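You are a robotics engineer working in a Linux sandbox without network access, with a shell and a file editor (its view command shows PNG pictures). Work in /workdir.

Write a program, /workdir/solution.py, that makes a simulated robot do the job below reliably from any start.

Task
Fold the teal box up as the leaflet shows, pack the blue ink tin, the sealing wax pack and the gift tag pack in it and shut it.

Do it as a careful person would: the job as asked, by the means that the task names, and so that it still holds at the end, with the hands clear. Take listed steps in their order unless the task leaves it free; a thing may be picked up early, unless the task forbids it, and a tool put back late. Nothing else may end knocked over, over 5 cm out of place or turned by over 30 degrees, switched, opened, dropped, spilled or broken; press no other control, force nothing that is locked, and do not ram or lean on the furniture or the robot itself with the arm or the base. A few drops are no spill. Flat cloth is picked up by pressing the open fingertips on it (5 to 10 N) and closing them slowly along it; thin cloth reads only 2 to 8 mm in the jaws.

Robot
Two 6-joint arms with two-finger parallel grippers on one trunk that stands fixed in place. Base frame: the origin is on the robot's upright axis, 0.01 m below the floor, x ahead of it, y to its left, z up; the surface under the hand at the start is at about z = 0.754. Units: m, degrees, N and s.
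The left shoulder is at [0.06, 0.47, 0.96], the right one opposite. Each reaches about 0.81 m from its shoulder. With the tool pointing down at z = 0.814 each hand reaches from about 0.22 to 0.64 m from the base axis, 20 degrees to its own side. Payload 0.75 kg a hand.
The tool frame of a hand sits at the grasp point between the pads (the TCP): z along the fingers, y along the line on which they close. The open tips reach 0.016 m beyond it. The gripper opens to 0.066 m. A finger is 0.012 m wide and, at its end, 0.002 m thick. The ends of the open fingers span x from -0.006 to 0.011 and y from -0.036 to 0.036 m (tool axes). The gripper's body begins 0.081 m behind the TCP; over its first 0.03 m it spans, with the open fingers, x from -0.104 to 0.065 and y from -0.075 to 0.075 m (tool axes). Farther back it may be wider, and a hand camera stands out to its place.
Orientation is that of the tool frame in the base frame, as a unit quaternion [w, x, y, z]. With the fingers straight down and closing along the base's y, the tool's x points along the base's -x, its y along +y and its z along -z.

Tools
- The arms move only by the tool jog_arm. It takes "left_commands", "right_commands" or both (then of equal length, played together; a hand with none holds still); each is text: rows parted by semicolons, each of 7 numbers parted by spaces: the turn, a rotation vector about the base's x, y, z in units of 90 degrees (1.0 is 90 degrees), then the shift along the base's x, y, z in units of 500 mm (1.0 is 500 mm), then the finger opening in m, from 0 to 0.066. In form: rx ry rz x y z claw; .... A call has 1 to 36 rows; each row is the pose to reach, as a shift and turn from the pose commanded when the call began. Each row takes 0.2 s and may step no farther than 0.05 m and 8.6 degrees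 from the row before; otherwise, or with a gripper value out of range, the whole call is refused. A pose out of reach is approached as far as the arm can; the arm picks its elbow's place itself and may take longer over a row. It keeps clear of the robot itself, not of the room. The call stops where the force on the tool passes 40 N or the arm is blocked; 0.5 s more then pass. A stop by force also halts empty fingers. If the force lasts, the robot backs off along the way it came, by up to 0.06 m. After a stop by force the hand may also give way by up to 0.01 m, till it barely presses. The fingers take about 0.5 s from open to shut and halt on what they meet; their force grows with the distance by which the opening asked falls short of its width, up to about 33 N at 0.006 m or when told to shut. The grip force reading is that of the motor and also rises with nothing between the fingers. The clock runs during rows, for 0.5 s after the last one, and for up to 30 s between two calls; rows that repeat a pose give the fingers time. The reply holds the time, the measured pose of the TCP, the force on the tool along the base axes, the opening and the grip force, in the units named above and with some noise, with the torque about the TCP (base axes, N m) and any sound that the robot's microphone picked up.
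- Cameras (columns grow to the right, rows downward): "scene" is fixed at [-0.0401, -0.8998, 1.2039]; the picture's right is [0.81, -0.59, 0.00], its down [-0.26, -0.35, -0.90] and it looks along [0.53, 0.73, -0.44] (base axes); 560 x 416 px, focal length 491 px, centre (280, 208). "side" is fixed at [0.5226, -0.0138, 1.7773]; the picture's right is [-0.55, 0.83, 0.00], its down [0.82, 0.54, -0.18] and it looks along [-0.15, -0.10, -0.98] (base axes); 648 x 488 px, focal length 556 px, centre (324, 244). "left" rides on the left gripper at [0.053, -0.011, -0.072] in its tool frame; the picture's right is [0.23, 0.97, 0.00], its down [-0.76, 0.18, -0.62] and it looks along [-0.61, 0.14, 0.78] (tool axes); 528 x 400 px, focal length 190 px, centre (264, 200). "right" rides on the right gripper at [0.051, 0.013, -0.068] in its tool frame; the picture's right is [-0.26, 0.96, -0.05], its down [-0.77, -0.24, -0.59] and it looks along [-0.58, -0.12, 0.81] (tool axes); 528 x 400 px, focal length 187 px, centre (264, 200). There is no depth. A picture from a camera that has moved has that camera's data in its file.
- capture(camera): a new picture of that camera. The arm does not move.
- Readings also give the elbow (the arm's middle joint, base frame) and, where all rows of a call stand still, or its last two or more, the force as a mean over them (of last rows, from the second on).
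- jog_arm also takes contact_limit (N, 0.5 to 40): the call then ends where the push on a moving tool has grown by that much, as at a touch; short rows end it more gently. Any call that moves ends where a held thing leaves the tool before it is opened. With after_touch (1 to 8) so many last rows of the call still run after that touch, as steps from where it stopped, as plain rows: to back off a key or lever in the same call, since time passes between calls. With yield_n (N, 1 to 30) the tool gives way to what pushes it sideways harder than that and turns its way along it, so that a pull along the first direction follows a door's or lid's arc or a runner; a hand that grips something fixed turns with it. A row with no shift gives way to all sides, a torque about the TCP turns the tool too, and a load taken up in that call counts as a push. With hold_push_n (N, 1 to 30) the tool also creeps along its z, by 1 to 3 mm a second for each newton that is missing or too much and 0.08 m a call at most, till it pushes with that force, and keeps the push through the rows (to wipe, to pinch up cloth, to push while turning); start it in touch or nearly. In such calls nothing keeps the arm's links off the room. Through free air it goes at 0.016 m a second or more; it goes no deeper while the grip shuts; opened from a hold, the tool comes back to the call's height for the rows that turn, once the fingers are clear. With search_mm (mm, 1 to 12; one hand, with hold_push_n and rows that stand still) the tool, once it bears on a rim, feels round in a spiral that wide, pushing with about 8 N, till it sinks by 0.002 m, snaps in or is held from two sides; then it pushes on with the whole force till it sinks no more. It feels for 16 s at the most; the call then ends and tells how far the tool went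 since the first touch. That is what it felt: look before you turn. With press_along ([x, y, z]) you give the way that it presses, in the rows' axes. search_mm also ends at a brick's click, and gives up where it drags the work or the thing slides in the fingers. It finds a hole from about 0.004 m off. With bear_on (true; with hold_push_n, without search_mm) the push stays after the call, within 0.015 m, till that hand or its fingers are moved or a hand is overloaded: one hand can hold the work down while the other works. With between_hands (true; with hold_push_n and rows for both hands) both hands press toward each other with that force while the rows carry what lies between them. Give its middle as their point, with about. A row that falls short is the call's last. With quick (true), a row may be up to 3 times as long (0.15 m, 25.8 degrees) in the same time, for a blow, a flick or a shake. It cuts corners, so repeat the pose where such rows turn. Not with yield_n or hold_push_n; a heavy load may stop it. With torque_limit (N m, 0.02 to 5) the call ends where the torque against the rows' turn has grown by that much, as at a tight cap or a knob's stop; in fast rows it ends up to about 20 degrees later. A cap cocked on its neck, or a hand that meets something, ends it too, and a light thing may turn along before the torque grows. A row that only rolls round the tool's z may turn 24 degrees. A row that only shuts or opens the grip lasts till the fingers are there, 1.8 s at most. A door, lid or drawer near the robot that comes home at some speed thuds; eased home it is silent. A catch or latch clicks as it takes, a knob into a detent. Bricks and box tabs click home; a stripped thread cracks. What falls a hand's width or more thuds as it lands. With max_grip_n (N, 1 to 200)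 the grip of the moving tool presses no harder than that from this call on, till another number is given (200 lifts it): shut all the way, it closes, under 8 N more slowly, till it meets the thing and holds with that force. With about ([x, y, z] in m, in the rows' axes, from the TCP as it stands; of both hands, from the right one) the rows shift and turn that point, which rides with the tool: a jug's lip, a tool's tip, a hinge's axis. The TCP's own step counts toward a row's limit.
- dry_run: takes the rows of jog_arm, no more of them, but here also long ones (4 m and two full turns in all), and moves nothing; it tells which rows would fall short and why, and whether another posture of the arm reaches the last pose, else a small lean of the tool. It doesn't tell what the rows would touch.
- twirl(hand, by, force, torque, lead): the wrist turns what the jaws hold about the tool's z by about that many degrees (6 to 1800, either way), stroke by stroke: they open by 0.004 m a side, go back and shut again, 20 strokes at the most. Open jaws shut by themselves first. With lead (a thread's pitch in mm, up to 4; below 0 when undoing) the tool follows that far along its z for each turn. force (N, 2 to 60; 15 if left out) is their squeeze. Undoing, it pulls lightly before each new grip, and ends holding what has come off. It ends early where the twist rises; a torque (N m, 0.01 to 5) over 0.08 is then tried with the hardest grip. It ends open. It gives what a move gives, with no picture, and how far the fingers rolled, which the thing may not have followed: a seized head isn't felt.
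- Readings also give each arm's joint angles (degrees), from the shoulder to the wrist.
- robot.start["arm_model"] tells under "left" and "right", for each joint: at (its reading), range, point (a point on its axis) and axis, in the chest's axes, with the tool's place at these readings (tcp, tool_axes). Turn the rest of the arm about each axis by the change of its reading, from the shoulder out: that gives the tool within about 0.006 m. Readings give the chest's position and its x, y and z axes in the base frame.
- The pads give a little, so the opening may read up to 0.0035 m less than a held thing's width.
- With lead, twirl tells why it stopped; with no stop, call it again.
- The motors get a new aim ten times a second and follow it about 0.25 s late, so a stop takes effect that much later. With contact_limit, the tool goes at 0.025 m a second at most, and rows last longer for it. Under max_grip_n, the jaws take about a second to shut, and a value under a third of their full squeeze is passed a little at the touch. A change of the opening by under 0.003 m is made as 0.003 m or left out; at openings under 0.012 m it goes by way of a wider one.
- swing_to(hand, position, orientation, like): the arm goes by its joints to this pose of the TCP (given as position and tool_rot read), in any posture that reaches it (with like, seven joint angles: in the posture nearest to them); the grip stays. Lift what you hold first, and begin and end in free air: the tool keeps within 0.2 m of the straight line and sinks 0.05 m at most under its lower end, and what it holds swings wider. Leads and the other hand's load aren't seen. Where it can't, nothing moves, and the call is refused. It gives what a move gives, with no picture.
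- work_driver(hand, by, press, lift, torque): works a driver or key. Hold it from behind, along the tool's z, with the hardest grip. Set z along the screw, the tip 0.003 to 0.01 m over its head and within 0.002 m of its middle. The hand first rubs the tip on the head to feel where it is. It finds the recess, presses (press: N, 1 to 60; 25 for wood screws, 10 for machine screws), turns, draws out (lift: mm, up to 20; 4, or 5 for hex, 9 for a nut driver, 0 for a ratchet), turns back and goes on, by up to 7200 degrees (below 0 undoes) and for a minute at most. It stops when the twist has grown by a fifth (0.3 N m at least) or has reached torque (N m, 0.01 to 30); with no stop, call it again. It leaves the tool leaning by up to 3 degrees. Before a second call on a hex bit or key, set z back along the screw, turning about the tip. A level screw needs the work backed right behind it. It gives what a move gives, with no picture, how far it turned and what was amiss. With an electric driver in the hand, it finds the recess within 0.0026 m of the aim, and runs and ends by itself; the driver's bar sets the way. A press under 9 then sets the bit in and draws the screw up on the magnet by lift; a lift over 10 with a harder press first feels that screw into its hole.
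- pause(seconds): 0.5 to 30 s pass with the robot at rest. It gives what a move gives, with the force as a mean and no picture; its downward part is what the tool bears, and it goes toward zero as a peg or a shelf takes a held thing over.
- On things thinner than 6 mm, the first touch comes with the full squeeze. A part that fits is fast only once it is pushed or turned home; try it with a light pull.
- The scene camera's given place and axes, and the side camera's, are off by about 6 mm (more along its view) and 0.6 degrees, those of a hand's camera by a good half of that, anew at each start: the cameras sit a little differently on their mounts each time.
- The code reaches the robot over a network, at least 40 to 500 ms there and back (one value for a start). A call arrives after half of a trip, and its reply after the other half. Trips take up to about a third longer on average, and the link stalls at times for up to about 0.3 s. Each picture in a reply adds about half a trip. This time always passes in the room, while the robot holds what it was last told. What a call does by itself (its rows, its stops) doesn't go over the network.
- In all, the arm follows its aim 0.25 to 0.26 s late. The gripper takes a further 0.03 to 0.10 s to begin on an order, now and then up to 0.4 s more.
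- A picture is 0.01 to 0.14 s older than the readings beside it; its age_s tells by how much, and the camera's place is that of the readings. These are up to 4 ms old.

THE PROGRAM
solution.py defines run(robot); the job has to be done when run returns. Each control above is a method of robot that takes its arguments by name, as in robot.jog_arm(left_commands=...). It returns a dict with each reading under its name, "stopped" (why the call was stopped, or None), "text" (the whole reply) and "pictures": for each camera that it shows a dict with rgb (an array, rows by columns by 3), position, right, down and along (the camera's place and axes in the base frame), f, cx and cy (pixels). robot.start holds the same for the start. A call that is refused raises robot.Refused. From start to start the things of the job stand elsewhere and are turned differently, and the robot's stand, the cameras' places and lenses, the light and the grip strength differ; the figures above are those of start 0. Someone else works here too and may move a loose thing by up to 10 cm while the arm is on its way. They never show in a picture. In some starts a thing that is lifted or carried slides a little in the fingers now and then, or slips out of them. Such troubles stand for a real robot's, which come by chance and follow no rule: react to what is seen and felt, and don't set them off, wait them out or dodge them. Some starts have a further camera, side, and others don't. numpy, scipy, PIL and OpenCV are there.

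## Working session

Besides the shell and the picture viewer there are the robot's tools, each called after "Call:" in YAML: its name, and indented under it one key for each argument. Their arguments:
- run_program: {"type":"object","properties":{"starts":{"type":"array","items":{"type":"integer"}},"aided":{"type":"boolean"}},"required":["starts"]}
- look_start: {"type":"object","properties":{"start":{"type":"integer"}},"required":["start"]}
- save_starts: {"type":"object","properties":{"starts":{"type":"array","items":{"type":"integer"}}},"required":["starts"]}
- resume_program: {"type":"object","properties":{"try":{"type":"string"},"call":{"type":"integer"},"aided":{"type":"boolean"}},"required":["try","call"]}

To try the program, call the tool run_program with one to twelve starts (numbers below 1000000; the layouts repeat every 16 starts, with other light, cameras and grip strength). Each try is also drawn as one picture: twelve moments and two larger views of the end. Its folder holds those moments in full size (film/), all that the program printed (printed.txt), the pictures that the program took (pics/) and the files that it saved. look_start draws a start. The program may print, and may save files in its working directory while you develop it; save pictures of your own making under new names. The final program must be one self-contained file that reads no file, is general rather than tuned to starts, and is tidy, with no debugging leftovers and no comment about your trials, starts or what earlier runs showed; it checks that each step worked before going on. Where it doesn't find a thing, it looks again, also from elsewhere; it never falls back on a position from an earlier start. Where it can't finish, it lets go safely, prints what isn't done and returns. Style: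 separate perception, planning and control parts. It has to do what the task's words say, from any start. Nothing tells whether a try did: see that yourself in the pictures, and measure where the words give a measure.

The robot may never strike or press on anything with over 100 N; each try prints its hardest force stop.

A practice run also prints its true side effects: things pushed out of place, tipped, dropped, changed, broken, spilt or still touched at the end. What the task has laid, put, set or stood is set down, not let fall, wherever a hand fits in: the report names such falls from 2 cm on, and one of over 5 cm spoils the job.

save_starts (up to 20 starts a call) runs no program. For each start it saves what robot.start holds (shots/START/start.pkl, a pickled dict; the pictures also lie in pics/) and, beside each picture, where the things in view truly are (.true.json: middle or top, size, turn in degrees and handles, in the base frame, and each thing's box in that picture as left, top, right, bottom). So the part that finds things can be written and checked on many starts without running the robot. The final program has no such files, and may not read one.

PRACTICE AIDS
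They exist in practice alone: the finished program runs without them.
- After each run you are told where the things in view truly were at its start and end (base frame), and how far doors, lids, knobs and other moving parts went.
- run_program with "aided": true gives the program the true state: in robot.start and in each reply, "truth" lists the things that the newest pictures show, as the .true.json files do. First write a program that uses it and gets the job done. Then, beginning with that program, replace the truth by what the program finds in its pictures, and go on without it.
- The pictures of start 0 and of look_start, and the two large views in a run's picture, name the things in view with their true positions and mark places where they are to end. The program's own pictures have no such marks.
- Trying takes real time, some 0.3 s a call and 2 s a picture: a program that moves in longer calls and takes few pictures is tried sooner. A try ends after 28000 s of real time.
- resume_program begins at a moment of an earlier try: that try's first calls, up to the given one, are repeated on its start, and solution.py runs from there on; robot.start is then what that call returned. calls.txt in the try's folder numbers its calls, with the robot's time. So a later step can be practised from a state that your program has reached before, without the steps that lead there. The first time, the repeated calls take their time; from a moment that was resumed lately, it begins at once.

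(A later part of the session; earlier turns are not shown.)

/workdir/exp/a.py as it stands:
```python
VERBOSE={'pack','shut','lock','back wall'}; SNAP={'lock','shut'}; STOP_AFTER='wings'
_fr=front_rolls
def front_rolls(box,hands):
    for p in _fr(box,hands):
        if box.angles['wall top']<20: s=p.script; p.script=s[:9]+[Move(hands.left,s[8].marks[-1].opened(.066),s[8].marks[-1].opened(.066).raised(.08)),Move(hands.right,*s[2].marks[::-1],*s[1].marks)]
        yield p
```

```bash
cd /workdir && cat src/c_control.py src/e_plan.py
```

```text
# ======================================================================================
# Control
# ======================================================================================

FAST, BRISK, WORK, SLOW = (0.04, 8), (0.012, 7), (0.008, 4), (0.004, 2.5)     # m, degrees a row
GENTLE = 9                                                                    # N, to grip a pack


class Unfinished(Exception):
    """A step of the job could not be done."""


class Stopped(Exception):
    """A move was cut short; the hand now rests where it had got to."""


class Slipped(Stopped):
    """The hand has lost its load."""


class Mark:
    """A waypoint: pose of the fingertips, opening, and the force that they bear down with."""

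    def __init__(self, tip, width=OPEN, press=0.0):
        self.tip, self.width, self.press = tip, width, press

    def toward(self, other, s):
        return Mark(between(self.tip, other.tip, s), self.width + s * (other.width - self.width),
                    self.press + s * (other.press - self.press))

    def moved(self, t):
        return Mark(t @ self.tip, self.width, self.press)

    def raised(self, height):
        return Mark(shift(height * EZ) @ self.tip, self.width)

    def opened(self, width):
        return Mark(self.tip, width, self.press)

    def pressed(self, press):
        return Mark(self.tip, self.width, press)


class Move:
    """A line of a script: one hand passes these waypoints, then holds still for some seconds."""

    def __init__(self, arm, *marks, speed=WORK, hold=0, grip=200):
        self.arm, self.marks, self.speed, self.hold, self.grip = arm, marks, speed, hold, grip


class Travel(Move):
    """A move by any way through free air; with no waypoint, to the hand's parking place."""


class Release(Move):
    """A move in which the hand lets go of its load."""


class Arm:
    """What is known of one arm: its calibration, its readings and its last command.

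    All poses that come in or go out are true poses of the fingertips' middle.
    """

    SAG = vec(0, 0, 0.85, 0, 0, 0)                           # degrees per metre of lever
    STIFFNESS = np.radians([175, 245, 250, 60, 100, 20])     # N m per degree

    def __init__(self, name, start):
        self.name = name
        self.kin = Kinematics(start["arm_model"][name])
        self.side = np.sign(self.kin.shoulder[1])
        self.calibration = np.zeros(11)    # joint offsets, shift and tilt of the base
        self.sense = np.zeros(6)           # which way each joint last moved, -1 to 1
        self.load = None                   # the pack in the hand, in the frame of the fingertips
        self.read(start)
        self.command = self.tool
        self.goal, self.goal_q = Mark(self.tip), self.q

    def read(self, reply):
        w, x, y, z = reply[self.name + "_tool_rot"]
        self.tool = pose(Rotation.from_quat([x, y, z, w]).as_matrix(),
                         reply[self.name + "_position"])
        self.q = self.kin.inverse(self.tool)
        self.opening = reply[self.name + "_width"]
        self.force = np.array(reply[self.name + "_contact_force"])

    def levers(self, q, point=vec(0, 0, -0.1)):
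        """The lever about each joint of a weight at that point of the hand."""
        tool, points, axes = self.kin.chain(q)
        arm = apply(tool, point)[..., None, :] - points
        return axes[..., 1] * arm[..., 0] - axes[..., 0] * arm[..., 1]

    def base(self):
        r = rot(np.append(self.calibration[9:11], 0))
        return pose(r, self.kin.shoulder - r @ self.kin.shoulder + self.calibration[6:9])

    def true_tool(self, q):
        return self.base() @ self.kin.forward(q + self.calibration[:6] + self.SAG * self.levers(q))

    def ideal_tool(self, tip):
        return inverse(self.base()) @ tip @ inverse(TIP)

    def joints_for(self, tip):
        """The motor angles that put the fingertips there."""
        q = self.kin.inverse(self.ideal_tool(tip))
        return q - self.calibration[:6] - self.SAG * self.levers(q)

    @property
    def tip(self):
        return self.true_tool(self.q) @ TIP

    def lag(self, q):
        """Where the soft joints rest against their aim: (mean, half width of the dead band)."""
        g = self.levers(q)
        shoulder, elbow = 4.95 * g[1] - 2.05 * g[2] - g[4], 2.0 * g[2] - 0.5 * g[4]
        return (vec(0, 0.05 + 0.61 * shoulder, elbow, 5 * g[3], 4 * g[4], 0),
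                vec(0.28, 0.05 + 0.39 * shoulder, 0.15 + 0.65 * elbow, 0.15, 0.12, 0.35))

    def loaded_joints(self, mark):
        """The motor angles for a waypoint, with the joints wound up to give its force."""
        q = self.joints_for(mark.tip)
        return q + mark.press * self.levers(q, TIP[:3, 3]) / self.STIFFNESS

    def aim(self, mark):
        """The pose to command so that the fingertips come to rest at the waypoint."""
        q = self.loaded_joints(mark)
        self.sense = np.clip(self.sense + (q - self.goal_q) / 0.08, -1, 1)
        self.goal, self.goal_q = mark, q
        mean, friction = self.lag(q)
        loaded = np.clip(mark.press * self.levers(q, TIP[:3, 3]) / 2, -1, 1)
        return self.kin.forward(q - mean + (loaded + (1 - abs(loaded)) * self.sense) * friction)


class Hands:
    """Moves the arms along paths of fingertip poses."""

    MAX_ROWS = 36

    def __init__(self, robot):
        self.robot = robot
        self.arms = self.left, self.right = Arm("left", robot.start), Arm("right", robot.start)
        self.clicked = False

    def other(self, arm):
        return self.right if arm is self.left else self.left

    def take(self, reply):
        for arm in self.arms:
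            arm.read(reply)
        self.clicked |= bool(re.search("heard:.*click", reply["text"]))
        return reply

    def run(self, move):
        if isinstance(move, Release):
            self.follow(move.arm, move.marks, SLOW)
            move.arm.load = None
            return
        self.follow(move.arm, move.marks, move.speed, move.grip)
        if move.hold:
            self.take(self.robot.pause(seconds=move.hold))

    def settle(self, arm):
        """Take the present pose as the aim, so that the hand no longer bears on anything."""
        arm.goal_q, arm.sense = arm.q, np.zeros(6)
        self.set_command(arm, arm.aim(Mark(arm.tip, arm.goal.width).raised(0.003)))

    def set_command(self, arm, command):
        """Go by the joints; afterwards the commanded pose is known exactly."""
        x, y, z, w = Rotation.from_matrix(command[:3, :3]).as_quat().tolist()
        readings = arm.kin.inverse(command) * np.where((1, 0, 0, 1, 0, 1), -arm.side, 1)
        arm.command = command
        with suppress(self.robot.Refused):
            for _ in range(3):
                if not self.take(self.robot.swing_to(
                        hand=arm.name, position=command[:3, 3].tolist(), orientation=[w, x, y, z],
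                        like=np.insert(readings, 2, 0).tolist()))["stopped"]:
                    return

    def follow(self, arm, marks, speed, grip=200):
        rows, grip = self.rows(arm, marks, speed), GENTLE if arm.load else grip
        while rows:
            rows = self.subdivided(arm.command, rows)
            batch = rows[:self.MAX_ROWS]
            text = "; ".join(self.written(arm.command, row) for row in batch)
            reply = self.take(self.robot.jog_arm(max_grip_n=grip, **{arm.name + "_commands": text}))
            stop = re.search(r"stopped in row (\d+)", reply["text"])
            done = int(stop.group(1)) if stop else len(batch)
            last, rows = rows[done - 1], rows[done:]
            arm.command = last.tip
            trouble = reply["stopped"] or ("out of reach" in reply["text"]) * "out of reach"
            if "left the tool" in trouble and not arm.load:      # card that slid off a finger
                for each in (arm, self.other(arm)):
                    self.set_command(each, each.command)
            elif trouble:
                arm.goal = arm.goal.opened(last.width)
                for each in (arm, self.other(arm)):
                    self.settle(each)
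                if "left the tool" in trouble:
                    arm.load = None
                    raise Slipped(trouble)
                raise Stopped(trouble)

    @staticmethod
    def rows(arm, marks, speed):
        """The tool poses and openings to command."""
        rows = []
        for mark in marks:
            last = arm.goal
            distance, angle = gap(last.tip, mark.tip)
            distance = max(distance, abs(last.width - mark.width) / 1.5,
                           abs(last.press - mark.press) * MM)
            count = int(max(distance / speed[0], angle / speed[1])) + 1
            steps = [last.toward(mark, (k + 1) / count) for k in range(count)]
            rows += [Mark(arm.aim(step), step.width) for step in steps]
        return rows

    @staticmethod
    def subdivided(command, rows):
        """The same rows, with more between those that step too far."""
        more = []
        for last, row in zip([Mark(command, rows[0].width)] + rows, rows):
            distance, angle = gap(last.tip, row.tip)
            count = int(max(distance / 0.049, angle / 8.5)) + 1
            more += [last.toward(row, (k + 1) / count) for k in range(count)]
        return more

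    @staticmethod
    def written(command, row):
        turned = rotvec(row.tip[:3, :3] @ command[:3, :3].T) / (np.pi / 2)
        shifted = (row.tip[:3, 3] - command[:3, 3]) / 0.5
        return " ".join("%.6f" % v for v in (*turned, *shifted, np.clip(row.width, 0, OPEN)))


# ======================================================================================
# Planning: where the hands can go, and where the box has to be for that
# ======================================================================================

DOWN = np.diag([-1.0, 1, -1])      # fingers down, closing along y
REACH = 0.598                      # from the shoulder to the wrist
TRUNK = vec(0.182, 0.836)          # a hand stays ahead of this x or above this z
STRAIGHT_WRIST = 9                 # degrees; with less bend the wrist can't follow a path
AMPLE = 0.025                      # more leeway than this is no better


def wrist_offset(arm, tip):
    return apply(arm.ideal_tool(tip), -arm.kin.HAND * EZ) - arm.kin.shoulder


def leeway(arm, mark, room, low_things=True):
    """How far (m) a waypoint is from the arm's limits, the robot's trunk and the room's things."""
    q, points = arm.loaded_joints(mark), HAND_CORNERS.at(mark)
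    told = HAND_CORNERS.at(Mark(arm.kin.forward(q) @ TIP, mark.width))
    clear = [(told[..., ::2] - TRUNK).max(-1),
             (points[..., ::2] - TRUNK).max(-1) + 0.015,
             np.linalg.norm((points - arm.kin.shoulder)[..., :2], axis=-1) - 0.12,
             room.clearance(points, low_things),
             np.where(points[..., 2] < room.z + 0.01, room.to_edge[Grid.cells(points)], 1)]
    return np.min([np.min(clear, (0, -1)),
                   REACH - np.linalg.norm(wrist_offset(arm, mark.tip), axis=-1),
                   0.004 * (np.minimum(q - arm.kin.low, arm.kin.high - q).min(-1) - 2),
                   0.002 * (q[..., 4] - STRAIGHT_WRIST)], 0)


class Plan:
    """One way to do a step: its script, and what speaks against it (as metres of leeway)."""

    def __init__(self, script, cost=0.0, limit=AMPLE):
        first = script[0]
        roll = first.arm.joints_for(first.marks[0].tip)[5] - first.arm.q[5]
        self.script, self.arm, self.cost = script, first.arm, cost + 1e-5 * abs(roll)
        self.limit = min(limit, self.between_hands() - 0.012)

    def between_hands(self):
        least, near = 1.0, {}
        for move in self.script:
            near.pop(move.arm, None)
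            for other, mark in product(near.values(), move.marks):
                least = min(least, cdist(HAND_EDGES.at(other), HAND_EDGES.at(mark)).min())
            if move.marks:
                near[move.arm] = move.marks[-1]
        return least

    def tightest(self, room, displacement):
        """The least leeway with the box displaced so, and the arm and waypoint that have it."""
        found = []
        for arm in {move.arm for move in self.script}:
            marks = [mark for move in self.script if move.arm is arm for mark in move.marks]
            values = leeway(arm, stacked(marks).moved(displacement), room)
            found.append((values.min(), arm, marks[values.argmin()]))
        return min(found, key=lambda entry: entry[0])


def stacked(marks):
    return Mark(np.array([mark.tip for mark in marks]), np.array([mark.width for mark in marks]),
                np.array([[mark.press] for mark in marks]))


STAY = np.eye(4)[None], vec(AMPLE), vec(0)


def displacements(box, room):
    """Where the box could be slid to: the transforms, its leeway there, and their cost."""
    x, y, yaw = np.mgrid[0.25:0.5:0.005, -0.38:0.08:0.02, -20:31:5].reshape(3, -1)
    moves = np.vstack([STAY[0], level_pose(x, y, room.z, yaw) @ inverse(box.frame)])
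    outline = box.points[SHEET.lower_cut[::3]]
    points = apply(moves, outline)
    corners = apply(moves @ box.frame, np.c_[PANELS["floor"].outline, np.zeros(4)] * MM)
    halfway = room.clearance((points + outline) / 2).min(1) - min(0, room.clearance(outline).min())
    on_table = room.to_edge[Grid.cells(corners)].min(1) - 0.015
    limit = np.min([on_table, 2 * room.clearance(points).min(1) - 0.006,
                    np.where(halfway < 0, halfway, 1),
                    points[..., 0].min(1) - 0.15,
                    room.to_edge[Grid.cells(points)].min(1) + 0.06], 0)
    cost = 0.008 + 0.03 * np.linalg.norm(points - outline, axis=-1).mean(1)
    limit[0], cost[0] = on_table[0], 0
    possible = (limit > 0) | (cost == 0)
    return moves[possible], limit[possible], cost[possible]


def choose(plans, room, options=STAY):
    """The best pair of a plan and a displacement of the box, and its leeway.

    Each pair has an upper bound on its leeway. The most promising one is checked in full; if it
    falls short, its tightest waypoint lowers that plan's bounds for all displacements.
    """
    moves, limit, cost = options
    bound = np.minimum.outer([plan.limit for plan in plans], limit)
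    cost = np.add.outer([plan.cost for plan in plans], cost)
    while True:
        worth = np.interp(bound, (-1, 0, 0.01, AMPLE), (-5, 0, 0.01, 0.016)) - cost
        p, m = np.unravel_index(worth.argmax(), worth.shape)
        least, arm, mark = plans[p].tightest(room, moves[m])
        if least > bound[p, m] - 1e-6:
            return plans[p], moves[m], bound[p, m]
        bound[p] = np.minimum(bound[p], leeway(arm, mark.moved(moves), room))
        bound[p, m] = least


def within_reach(arm, tip):
    """The pose, drawn toward the shoulder if it is too far."""
    wrist = wrist_offset(arm, tip)
    excess = np.hypot(*wrist[:2]) - np.sqrt(max((REACH - 0.002) ** 2 - wrist[2] ** 2, 0))
    return shift(-max(excess, 0) * unit(wrist * (1, 1, 0))) @ tip


def route(arm, goal, tops):
    """Waypoints to a goal: straight by the joints, but lifted over what stands in the way."""
    load = arm.load.points if arm.load else np.zeros((0, 3))
    first, last = arm.joints_for(arm.goal.tip), arm.joints_for(goal.tip)
    count = int(np.max(np.abs(last - first) / (15, 15, 20, 30, 30, 30))) + 1
    tips = arm.true_tool(np.linspace(first, last, 6 * count + 1)) @ TIP
    points = np.concatenate([HAND_EDGES.at(Mark(tips)), apply(tips, load)], 1)
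    lacks = (cv2.dilate(tops, disc(4))[Grid.cells(points)] + 0.01 - points[..., 2]).max(1)
    lifts = np.array([lacks[max(6 * k - 5, 0):6 * k + 6].max() for k in range(count + 1)])
    lifts = np.minimum(np.maximum.accumulate(lifts), np.maximum.accumulate(lifts[::-1])[::-1])
    marks = [Mark(within_reach(arm, shift(max(lift, 0) * EZ) @ tip), goal.width)
             for lift, tip in zip(lifts, tips[::6])]
    return [marks[0].opened(arm.goal.width)] * int(lifts[0] > 0) + marks[1:] + [goal]


def leaning(arm, target, lean):
    """The turn that leans a hand at this place toward its shoulder."""
    return turn(unit(np.cross(EZ, arm.kin.shoulder - target)), lean)


def gaze(axes, target, height):
    """The pose with these axes whose camera, that much higher, has the target in clear view."""
    ray = axes @ vec(-0.25, 0, 1)
    return pose(axes, target + ray * height / ray[2]) @ shift(vec(-0.052, 0, 0.07)) @ TIP


def survey_poses(arm, frame):
    """Views of the blank and its surroundings in very different postures of the arm."""
    # target (mm in the box frame), roll, lean, lean to the side, height of the camera
    table = {"right": [(0, 0, 50, 0, 0, 300), (110, -80, 50, 15, -15, 300),
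                       (70, -400, 10, 10, 0, 320), (0, -200, -50, 0, 0, 200),
                       (60, -240, -140, 0, 0, 180), (80, 40, -80, 0, 15, 180),
                       (-50, 60, 0, -15, 0, 180), (0, -20, 140, 35, 0, 200),
                       (-50, -230, 120, 0, 10, 180), (70, -110, 80, 25, -25, 190)],
             "left": [(0, 100, 70, 15, 0, 300), (120, 230, 50, 15, -15, 300),
                      (40, 380, 30, 5, 0, 340), (0, 150, -25, 0, 0, 240),
                      (0, 110, -25, 35, 0, 180), (-50, 130, -110, 10, 0, 190),
                      (40, 90, -110, 35, 10, 190), (0, 140, 150, 15, 0, 200),
                      (-40, 150, 65, 0, 15, 180), (50, 80, 65, 35, -15, 180)]}
    for x, y, roll, lean, sideways, height in table[arm.name]:
        target = apply(frame, vec(x, y, 0) * MM)
        axes = (turn(EZ, bearing(target - arm.kin.shoulder)) @ turn(EY, -lean)
                @ turn(EX, arm.side * sideways) @ turn(EZ, arm.side * roll) @ DOWN)
        tip = within_reach(arm, gaze(axes, target, height * MM))
        tip[0, 3] = max(tip[0, 3], 0.25)
        yield Mark(tip)


def viewpoints(arms, room, frame, height, spread):
    """An arm, and two poses that show it a frame's origin from either side along its x."""
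    target, best = frame[:3, 3], []
    for arm, lean, roll in product(arms, range(0, 41, 8), (90, -90, 55, -55, 125, -125)):
        axes = leaning(arm, target, lean) @ turn(EZ, bearing(frame[:3, 0]) + roll) @ DOWN
        tips = [gaze(axes, target + s * spread * frame[:3, 0], height) for s in (1, -1)]
        tips.sort(key=lambda tip: gap(tip, arm.goal.tip)[0])
        worth = (min(0.01, leeway(arm, Mark(np.array(tips)), room).min()) - 1e-4 * lean
                 - 1e-5 * abs(arm.joints_for(tips[0])[5] - arm.q[5]) - 0.001 * (abs(roll) != 90))
        best.append((worth, arm, [Mark(within_reach(arm, tip)) for tip in tips]))
    return max(best, key=lambda entry: entry[0])[1:]
```

```bash
cd /workdir && cat src/b_blank.py src/b_hand.py exp/dev.py; cat sum strokes lk seg
```

```text
# ======================================================================================
# The box blank (millimetres). The box frame stands on the table under the floor's middle;
# its y points to the front wall, its x to the far side wall.
# ======================================================================================

CARD = 3.0


class Panel:
    """A rigid piece of the blank: its flat outline and the crease that it hangs on."""

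    def __init__(self, parent, crease, heading, depth, outline):
        self.parent, self.depth = parent, depth
        self.outline = np.array(outline, float)
        # x runs from the crease into the flat panel, y along the crease
        self.crease = pose(turn(EZ, heading), vec(*crease, CARD / 2) * MM)
        self.to_crease = inverse(self.crease)

    def folded(self, angle):
        return self.crease @ pose(turn(EY, -angle)) @ self.to_crease


def both_halves(half):
    return half + [(-x, y) for x, y in half[::-1]]


def make_panels():
    panels = {
        "floor": Panel(None, (0, 0), 0, 0, both_halves([(94, -81.6), (94, 81.6)])),
        "front wall": Panel("floor", (0, 81.6), 90, 52.9, both_halves([(94, 81.6), (94, 134.5)])),
        "wall top": Panel("front wall", (0, 134.5), 90, 6.8,
                          both_halves([(91, 134.5), (91, 141.3)])),
        "inner wall": Panel("wall top", (0, 141.3), 90, 50.5,
                            both_halves([(90.8, 141.3), (87.5, 191.8)])),
        "back wall": Panel("floor", (0, -81.6), -90, 53.6,
                           both_halves([(93.5, -135.2), (93.5, -81.6)])),
        "lid": Panel("back wall", (0, -135.2), -90, 153,
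                     both_halves([(89.3, -288.2), (89.3, -135.2)])),
        "lid flap": Panel("lid", (0, -288.2), -90, 43.8, both_halves([(73, -332), (83, -288.2)])),
    }
    ear = np.array([(96.8, 78.3), (145, 78.3), (144, 120), (135, 137.9), (96.8, 137.9)])
    wall = np.array([(94, -78.3), (146.5, -78.3), (146.5, 78.3), (94, 78.3)])
    wing = np.array([(89.3, -280), (133.5, -263), (133.5, -190), (129, -179), (120, -164),
                     (107, -149), (94, -140.5), (89.3, -139)])
    for side, s in (("far", 1), ("near", -1)):
        heading = 90 - 90 * s
        panels[side + " side"] = Panel("floor", (94 * s, 0), heading, 52.5, (wall * (s, 1))[::s])
        panels[side + " wing"] = Panel("lid", (89.3 * s, -222), heading, 44.2, (wing * (s, 1))[::s])
        for end, e in (("front", 1), ("back", -1)):
            panels[f"{side} {end} ear"] = Panel(side + " side", (121 * s, 78.3 * e), 90 * e, 59.6,
                                                (ear * (s, e))[::s * e])
    return panels


PANELS = make_panels()
NAMES = list(PANELS)
FRONT, BACK = ("front wall", "wall top", "inner wall"), ("back wall", "lid", "lid flap")
TAB = np.array([(35, 191.8), (68, 191.8), (65, 194.8), (38, 194.8)])
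SLOT = np.array([(33.7, 72.6), (69.2, 72.6), (69.2, 77), (33.7, 77)])


class Sheet:
    """The flat blank as points along its edges, and as a map of the panels (1 px = 1 mm)."""

    ORIGIN = vec(160, 340)

    def __init__(self):
        pieces = [(k, panel.outline) for k, panel in enumerate(PANELS.values())]
        pieces += [(NAMES.index(name), (outline * (s, 1))[::s])
                   for name, outline in (("inner wall", TAB), ("floor", SLOT)) for s in (1, -1)]
        self.map = np.full((550, 320), 255, np.uint8)
        for k, outline in pieces:
            cv2.fillConvexPoly(self.map, np.int32(np.round(outline + self.ORIGIN)), k)
        rows = [(piece, k, *middle, *half) for piece, (k, outline) in enumerate(pieces)
                for a, b in zip(outline, np.roll(outline, -1, 0)) for middle, half in cut(a, b, 7)]
        rows = np.array(rows * 2)
        count = len(rows) // 2
        self.parts = [np.flatnonzero(rows[:, 0] == piece) for piece in range(len(pieces))]
        self.panel = rows[:, 1].astype(int)
        self.points = np.c_[rows[:, 2:4], np.repeat([0, CARD], count)] * MM
        self.halves = np.c_[rows[:, 4:6], np.zeros(2 * count)] * MM
        outward = np.cross(self.halves, EZ)
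        self.outward = outward / np.linalg.norm(outward, axis=1, keepdims=True)
        self.lower_cut = np.flatnonzero(self.at(self.points + 2 * MM * self.outward)[:count] == 255)
        self.upper_cut = self.lower_cut + count

    def at(self, points):
        """Which panel lies at these flat coordinates (m)."""
        cell = np.clip(np.round(points[..., :2] / MM + self.ORIGIN), 0, (319, 549)).astype(int)
        return self.map[cell[..., 1], cell[..., 0]]


SHEET = Sheet()


class Box(Solid):
    """Where the blank is, and how far each crease is folded (degrees)."""

    def __init__(self, frame, angles=None):
        self.frame = frame
        self.angles = {**dict.fromkeys(NAMES[1:], 0.0), **(angles or {})}
        self.place = {"floor": frame}     # takes a panel's flat coordinates to the base frame
        for name, angle in self.angles.items():
            self.place[name] = self.place[PANELS[name].parent] @ PANELS[name].folded(angle)
        self.places = np.array(list(self.place.values()))
        super().__init__(self.turned(SHEET.points) + self.places[SHEET.panel, :3, 3],
                         self.turned(SHEET.halves), SHEET.parts)

    def turned(self, vectors):
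        return np.einsum("nij,nj->ni", self.places[SHEET.panel, :3, :3], vectors)

    def folded(self, angles):
        return Box(self.frame, {**self.angles, **angles})

    def moved(self, frame):
        return Box(frame, self.angles)

    def crease(self, name):
        """The frame of a panel's crease, fixed to the panel's parent."""
        return self.place[PANELS[name].parent] @ PANELS[name].crease

    def hides(self, points, eye):
        """Whether card lies between each of these points and the eye."""
        local = (np.vstack([points, eye]) - self.places[:, None, :3, 3]) @ self.places[:, :3, :3]
        start, ray = local[:, :-1], local[:, -1:] - local[:, :-1]
        way = (CARD / 2 * MM - start[..., 2]) / (ray[..., 2] + 1e-9)
        met = SHEET.at(start + way[..., None] * ray) == np.arange(len(NAMES))[:, None]
        return (met & (way > 0.003) & (way < 1)).any(0)

    def blemishes(self, eye):
        """The cut edges and slots in sight from there, as quadrangles: they are not teal."""
        low, high = self.points[SHEET.lower_cut], self.points[SHEET.upper_cut]
        half = self.halves[SHEET.lower_cut]
        facing = (self.turned(SHEET.outward)[SHEET.lower_cut] * (eye - low)).sum(1) > 0
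        quads = np.stack([low - half, low + half, high + half, high - half], 1)[facing]
        if self.angles["front wall"] < 80:
            slots = [apply(self.frame, np.c_[SLOT * (s, 1), [CARD] * 4] * MM) for s in (1, -1)]
            quads = np.vstack([quads, slots])
        return quads[~self.hides(quads.mean(1), eye)]


class Kind:
    """A thing to pack: its usual size, the hue of its edges, and where in the box it goes.

    With a heel it is set down one long edge first, which brings the wrist nearer to the shoulder.
    """

    def __init__(self, size, tint, slot, heel=0):
        self.size, self.tint, self.heel = vec(*size) * MM, vec(*tint), heel
        self.slot = level_pose(slot[0] * MM, slot[1] * MM, CARD * MM, slot[2])


PACKS = {"blue ink tin": Kind((70, 48, 18), (0, -1.6, 1.6), (-35, 17, 90)),
         "sealing wax pack": Kind((98, 30, 18), (1, -1, 0), (10, -52, 0), 20),
         "gift tag pack": Kind((80, 45, 18), (0, 1, -1), (35, 17, 90))}


class Pack(Solid):
    """One of the things to pack. Its frame lies in its bottom, with x along its length."""

    def __init__(self, name, frame, size):
        self.name, self.frame, self.size = name, frame, size
        super().__init__(apply(frame, BRICK.points * size), (BRICK.halves * size) @ frame[:3, :3].T,
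                         BRICK.parts)

    def moved(self, frame):
        return Pack(self.name, frame, self.size)


BRICK = Solid.of([block((-0.5, 0.5), (-0.5, 0.5), (0, 1))], 0.08)


# ======================================================================================
# The shape of a hand, in the tool frame
# ======================================================================================

OPEN = 0.066
TIP = shift(vec(3.6, 0, 16) * MM)     # the middle between the fingertips
FINGER_END = np.array([[(-1.3, 0.1, 16), (8.7, 0.2, 16), (8.4, 2, 16), (-1.3, 2, 16)],
                       [(-15.4, 4, -24), (19.5, 3.3, -24), (16.6, 19.3, -24), (-15, 19, -24)]]) * MM
FINGER_MIDDLE = np.array([FINGER_END[1], block((-28, 28), (4, 24), (-40, -40))[0] * MM])
FINGER_ROOT = block((-28, 28), (4, 24), (-72, -40)) * MM
HAND_BODY = Solid.of([block(*limits) * MM for limits in (
    ((-18, 18), (-73, 73), (-98, -72)),        # rail
    ((18, 62), (-24, 24), (-100, -68)),        # camera
    ((-110, -38), (-25, 25), (-140, -95)),     # bracket
    ((-38, 38), (-38, 38), (-235, -95)))], 0.02)
SHELF = Solid.of([block((-0.1, 0.165), (-0.7, 0.7), (0.765, 0.822))], 0.02)     # of the trunk


class Fingers:
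    """Both fingers, or parts of them, at any opening."""

    def __init__(self, prisms, step):
        self.shut = Solid.of([prism * (1, side, 1) for side in (1, -1) for prism in prisms], step)

    def at(self, width):
        shift = np.sign(self.shut.points) * EY * width / 2
        return Solid(self.shut.points + shift, self.shut.halves, self.shut.parts)


FINGERS = Fingers([FINGER_END, FINGER_MIDDLE, FINGER_ROOT], 0.015)
FINGER_ENDS = Fingers([FINGER_END], 0.002)


class HandPoints:
    """Points on the edges of a whole hand, or only on its corners."""

    def __init__(self, corners_only):
        solids = HAND_BODY, FINGERS.shut
        keep = ~np.vstack([solid.halves for solid in solids]).any(1) | (not corners_only)
        self.shut = np.vstack([solid.points for solid in solids])[keep] - TIP[:3, 3]
        self.spread = np.vstack([0 * HAND_BODY.points, np.sign(FINGERS.shut.points) * EY / 2])[keep]

    def at(self, mark):
        return apply(mark.tip, self.shut + np.asarray(mark.width)[..., None, None] * self.spread)


HAND_CORNERS, HAND_EDGES = HandPoints(True), HandPoints(False)


# ---- development harness (not part of the final program)
import pickle, os, time, glob, traceback
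np.set_printoptions(precision=1,suppress=True,linewidth=200)
import builtins
def print(*a,**k):
    with open('log.txt','a') as f: builtins.print(*a,file=f,**k)
class Rec:
    def __init__(self, robot):
        self._r=robot; self.start=robot.start; self.Refused=robot.Refused; self.n=self.bad=0; self.truth={}
        self._f=open('log.pkl','wb'); self._dump('start',{},robot.start); self.last=robot.start
    def _dump(self,name,kw,r):
        self.now={t['name'].replace('teal box ','').replace('left','far').replace('right','near').replace('lid wing','wing'):t for t in r.get('truth') or []}; self.truth.update(self.now)
        q=dict(r); q['pictures']={k:{a:b for a,b in v.items() if a!='rgb' or name=='start'} for k,v in r.get('pictures',{}).items()}
        pickle.dump((self.n,name,kw,q,None),self._f); self._f.flush()
    def note(self,kind,data): pickle.dump((self.n,kind,{},{},data),self._f); self._f.flush()
    def __getattr__(self,name):
        f=getattr(self._r,name)
        def g(**kw):
            self.n+=1
            try: r=f(**kw)
            except self.Refused as e: print(self.n,'REFUSED',name,str(e)[:200]); raise
            self._dump(name,kw,r); self.last=r; self.bad+='out of reach' in r['text']
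            if self.bad==6: self.bad+=1; raise RuntimeError('too many out of reach')
            for l in r['text'].split('\n'):
                if any(k in l for k in ('stopped','out of reach','heard')): print('   !',self.n,l.replace('approached as far as the arm can','').split(';')[0].split('(the readings')[0][:150],flush=True)
            return r
        return g
REF={'teal box':('centre',0,0),'back wall':('pivot',0,-81.6),'front wall':('pivot',0,81.6),'far side':('pivot',94,0),'near side':('pivot',-94,0),'inside':('top',0,-1.8)}
def short(n): return ''.join(w[0] for w in n.split()).upper() if ' ' in n and 'wing' not in n else n[0]+'wing' if 'wing' in n else n
def true_frame(T,z):
    pts=[(complex(*r[1:])/1000,complex(*T[n][r[0]][:2])) for n,r in REF.items() if n in T]
    if len(pts)<2: return None
    a,b=np.array(pts).T
    ang=np.angle(np.sum((b-b.mean())*np.conj(a-a.mean()))+(0.004*np.exp(1j*np.radians(T['teal box']['yaw']+180)) if 'teal box' in T else 0)); o=b.mean()-a.mean()*np.exp(1j*ang)
    return pose(rot(EZ*ang),[o.real,o.imag,z])
_track=track; _choose=choose; J=None; VERBOSE=set(); SNAP=set(); STOP_AFTER=None
def track(views,box,unsure,**kw):
    new,met=_track(views,box,unsure,**kw); r=J.robot; r.note('track',(len(views),box.frame,box.angles,unsure,new.frame,new.angles,met))
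    B=true_frame(r.now,box.frame[2,3]); d=inverse(box.frame)@new.frame; s=('  %d met' if len(views)>1 else '  %d glimpse')%r.n+' %.2f moved %.0f %.0f %.0f'%(met,*(d[:2,3]*1000),bearing(d[:2,0]))
    if B is not None: e=inverse(B)@new.frame; s+=' err %.0f %.0f %.1f'%(*(e[:2,3]*1000),bearing(e[:2,0]))
    for n,a in new.angles.items():
        t=r.truth.get(n,{}).get('now',np.nan)
        if n in unsure[0] or (abs(a-t)>7 and n in r.now): s+=' %s %.0f/%.0f'%(short(n),a,t)
    print(s,flush=True); return new,met
_calibrate=calibrate
def calibrate(*a):
    box,met=_calibrate(*a); print('survey met',(met*100).astype(int)); return box,met
_measure=measure_pack
def measure_pack(views,rough,**kw):
    new,met=_measure(views,rough,**kw); r=J.robot; r.note('measure',(len(views),rough.name,rough.frame,rough.size,new.frame,new.size,met)); d=inverse(rough.frame)@new.frame; t=r.now.get(rough.name)
    s='  %d pack met %.2f moved %.0f %.0f %.0f size %s'%(r.n,met,*(d[:2,3]*1000),bearing(d[:2,0]),(new.size*1000).round())
    if t: s+=' err %s %.0f'%((-apply(inverse(new.frame),np.array(t['centre']))*1000+new.size[2]*500*EZ).round(),(bearing(new.frame[:2,0])-t.get('yaw',0)+90)%180-90)+(' tilt %s'%t['tilt'] if t.get('tilt') else '')
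    d=inverse(J.box.frame@PACKS[rough.name].slot)@new.frame
    if np.abs(d[:3,3]).max()<.03: s+=' slot %.0f %.0f %.0f'%(*(d[:2,3]*1000),(bearing(d[:2,0])+90)%180-90)
    print(s,flush=True); return new,met
def choose(plans,room,options=STAY):
    p,m,l=_choose(plans,room,options); F=m@J.box.frame
    print(' [%s%d %.0f%s]'%(p.arm.name[0],plans.index(p),l*1000,'' if np.allclose(m,np.eye(4)) else ' -> %.0f %.0f %.0f'%(*(F[:2,3]*1000),bearing(F[:2,0]))),end=''); return p,m,l
_run=Hands.run; shown={}
def say(label,arm=None):
    r=J.robot; s=''
    for n,t in r.now.items():
        if 'now' in t and abs(shown.get(n,0)-t['now'])>1.2: shown[n]=t['now']; s+=' %s=%.0f'%(short(n),t['now'])
    B=true_frame(r.now,J.box.frame[2,3])
    if B is not None: d=inverse(J.box.frame)@B; s+=' | box %.0f %.0f %.0f'%(*(d[:2,3]*1000),bearing(d[:2,0]))+(' tilt %s'%r.now['teal box']['tilt'] if r.now.get('teal box',{}).get('tilt') else '')
    if arm: R=J.box.frame[:3,:3].T; s+=' | %s e %.0f %.0f %.0f w%.0f g%.0f F %.0f %.0f %.0f'%(arm.name[0],*(R@(arm.tip-arm.goal.tip)[:3,3]*1000),arm.opening*1000,r.last.get(arm.name+'_grasp_force',0),*(R@arm.force))
    print('    ',r.n,label,s,flush=True)
def _vrun(self,move):
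    _run(self,move)
    if any(v in J.label for v in SNAP): J.robot.capture(camera='scene')
    if any(v in J.label for v in VERBOSE): say('',move.arm)
Hands.run=_vrun
def plain(o,skip): return {k:((v.tip,v.width,v.press) if isinstance(v,Mark) else v) for k,v in o.__dict__.items() if k not in skip}
def key(r): return '%.1f_%.3f'%(r['t'],r['left_position'][0]+r['right_position'][1])
def checkpoint(k):
    r=J.hands.take(J.robot.pause(seconds=0.5))
    pickle.dump(dict(k=k,n=J.robot.n,arms=[plain(a,('kin',)) for a in J.hands.arms],eyes=[plain(e,('arm',)) for e in J.eyes.values()],box=(J.box.frame,J.box.angles),room=J.room.__dict__,
        packs={n:p and (p.frame,p.size) for n,p in J.packs.items()}),open('state_%s.pkl'%key(r),'wb')); print('MARK call',J.robot.n,'t',r['t'],flush=True)
def run(robot):
    global J
    robot=Rec(robot); k=0
    if robot.start.get('t',0)>0:
        st=pickle.load(open(sorted(glob.glob('/workdir/runs/*/state_%s.pkl'%key(robot.start)))[-1],'rb')); k=st['k']; robot.n=st['n']
        z=pickle.load(open('/workdir/shots/0/start.pkl','rb')); robot.start={'arm_model':z['arm_model'],**robot.start,'pictures':z['pictures']}
        J=Job(robot)
        for a,d,e in zip(J.hands.arms,st['arms'],st['eyes']): a.__dict__.update(d); a.goal=Mark(*a.goal); J.eyes[a].__dict__.update(e)
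        J.box=Box(*st['box']); J.room=Room.__new__(Room); J.room.__dict__.update(st['room']); J.packs={n:p and Pack(n,*p) for n,p in st['packs'].items()}
    else: J=Job(robot)
    try:
        for k,(J.label,step) in list(enumerate(J.steps()))[k:]:
            print('==',J.label,end=': '); step()
            if k==0: print('z %.4f'%J.room.z,[(n[:4],p and (p.frame[:2,3]*1000).round()) for n,p in J.packs.items()])
            checkpoint(k+1)
            if STOP_AFTER and STOP_AFTER in J.label: break
    except Exception as e: print('\nFAILED',traceback.format_exc()[-700:] if not isinstance(e,Unfinished) else e)
    J.let_go(); builtins.print(J.label,'|',open('log.txt').read()[-120:])
#!/usr/bin/env python3
"""short summary of the newest batch (or given prefix): tries per step, troubles"""
import sys,glob,re
pre=sys.argv[1] if len(sys.argv)>1 else sorted(glob.glob('runs/*'))[-1].split('/')[1][:3]
for d in sorted(glob.glob(f'runs/{pre}*'),key=lambda d:int(d.split('start')[1])):
    try: t=open(d+'/log.txt').read()
    except OSError: print(d,'no log'); continue
    out=[]
    for s in t.split('== ')[1:]:
        name=''.join(w[0] for w in s.split(':')[0].split() if w not in('the','fold','in','up'))
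        ch=re.findall(r'\[[lr]\d+ (-?\d+)( ->)?',s); g=len(re.findall('glimpse',s)); sl=sum(bool(c[1]) for c in ch)
        lee=min([int(c[0]) for c in ch],default=99); bang=len(re.findall(r'! .*(stopped|reach)',s)); m=re.search(r'MARK call (\d+)',s)
        out.append(f"{name}:{g-sl}"+(f"+{sl}s" if sl else '')+(f" L{lee}" if lee<8 else '')+(f" !{bang}" if bang else '')+(f" @{m.group(1)}" if m and '-m' in sys.argv else ''))
    ts=re.findall(r't ([\d.]+)\n',t); f=t.split('FAILED')[1].strip()[-200:] if 'FAILED' in t else 'ok'
    print(d[5:],'|'.join(out),'=>',f,ts[-1] if ts else '')
#!/usr/bin/env python3
import sys,glob,re
for d in sorted(glob.glob(f'runs/{sys.argv[1]}*'),key=lambda d:int(d.split('start')[1])):
    t=open(d+'/log.txt').read(); out=''; last=plan=None
    for s in t.split('== ')[1:]:
        if not re.match("fold the (sides|lid)",s): continue
        for m in re.finditer(r'\[([lr]\d+) (-?\d+)\]|met .* err \S+ \S+ \S+ (FS|NS|fwing|nwing|LF) \S+/(\S+)',s):
            if m.group(1): p=m.group(1)
            else:
                if m.group(3)!=last: last=m.group(3); out+=' |'+last; plan=None
                if p!=plan: plan=p; out+=' '+p+':'
                out+=' '+m.group(4)
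    print(d[9:],out)
#!/bin/bash
./seg $1 $2 'lock the' | sed -E 's/ (NFE|FFE|NS|FS|NBE|FBE)=[0-9]+//g; s/ g0//' | tail -${3:-18}
#!/bin/bash
# seg RUNPREFIX START PATTERN : the log of one step
awk -v p="$3" '/^==/{on=($0~p)} on' runs/$1*_start$2/log.txt | sed -e 's/  */ /g' -e 's/-0 /0 /g' | cut -c1-${W:-150}
```

```bash
cd /workdir && cp exp/a.py exp/sabotage.py && echo "VERBOSE={'pack','shut','lock','back wall'}; SNAP={'lock','shut'}" > exp/a.py && ./mk a && rm -rf /tmp/src_073 && cp -r src /tmp/src_073
```

```text
(no output)
```

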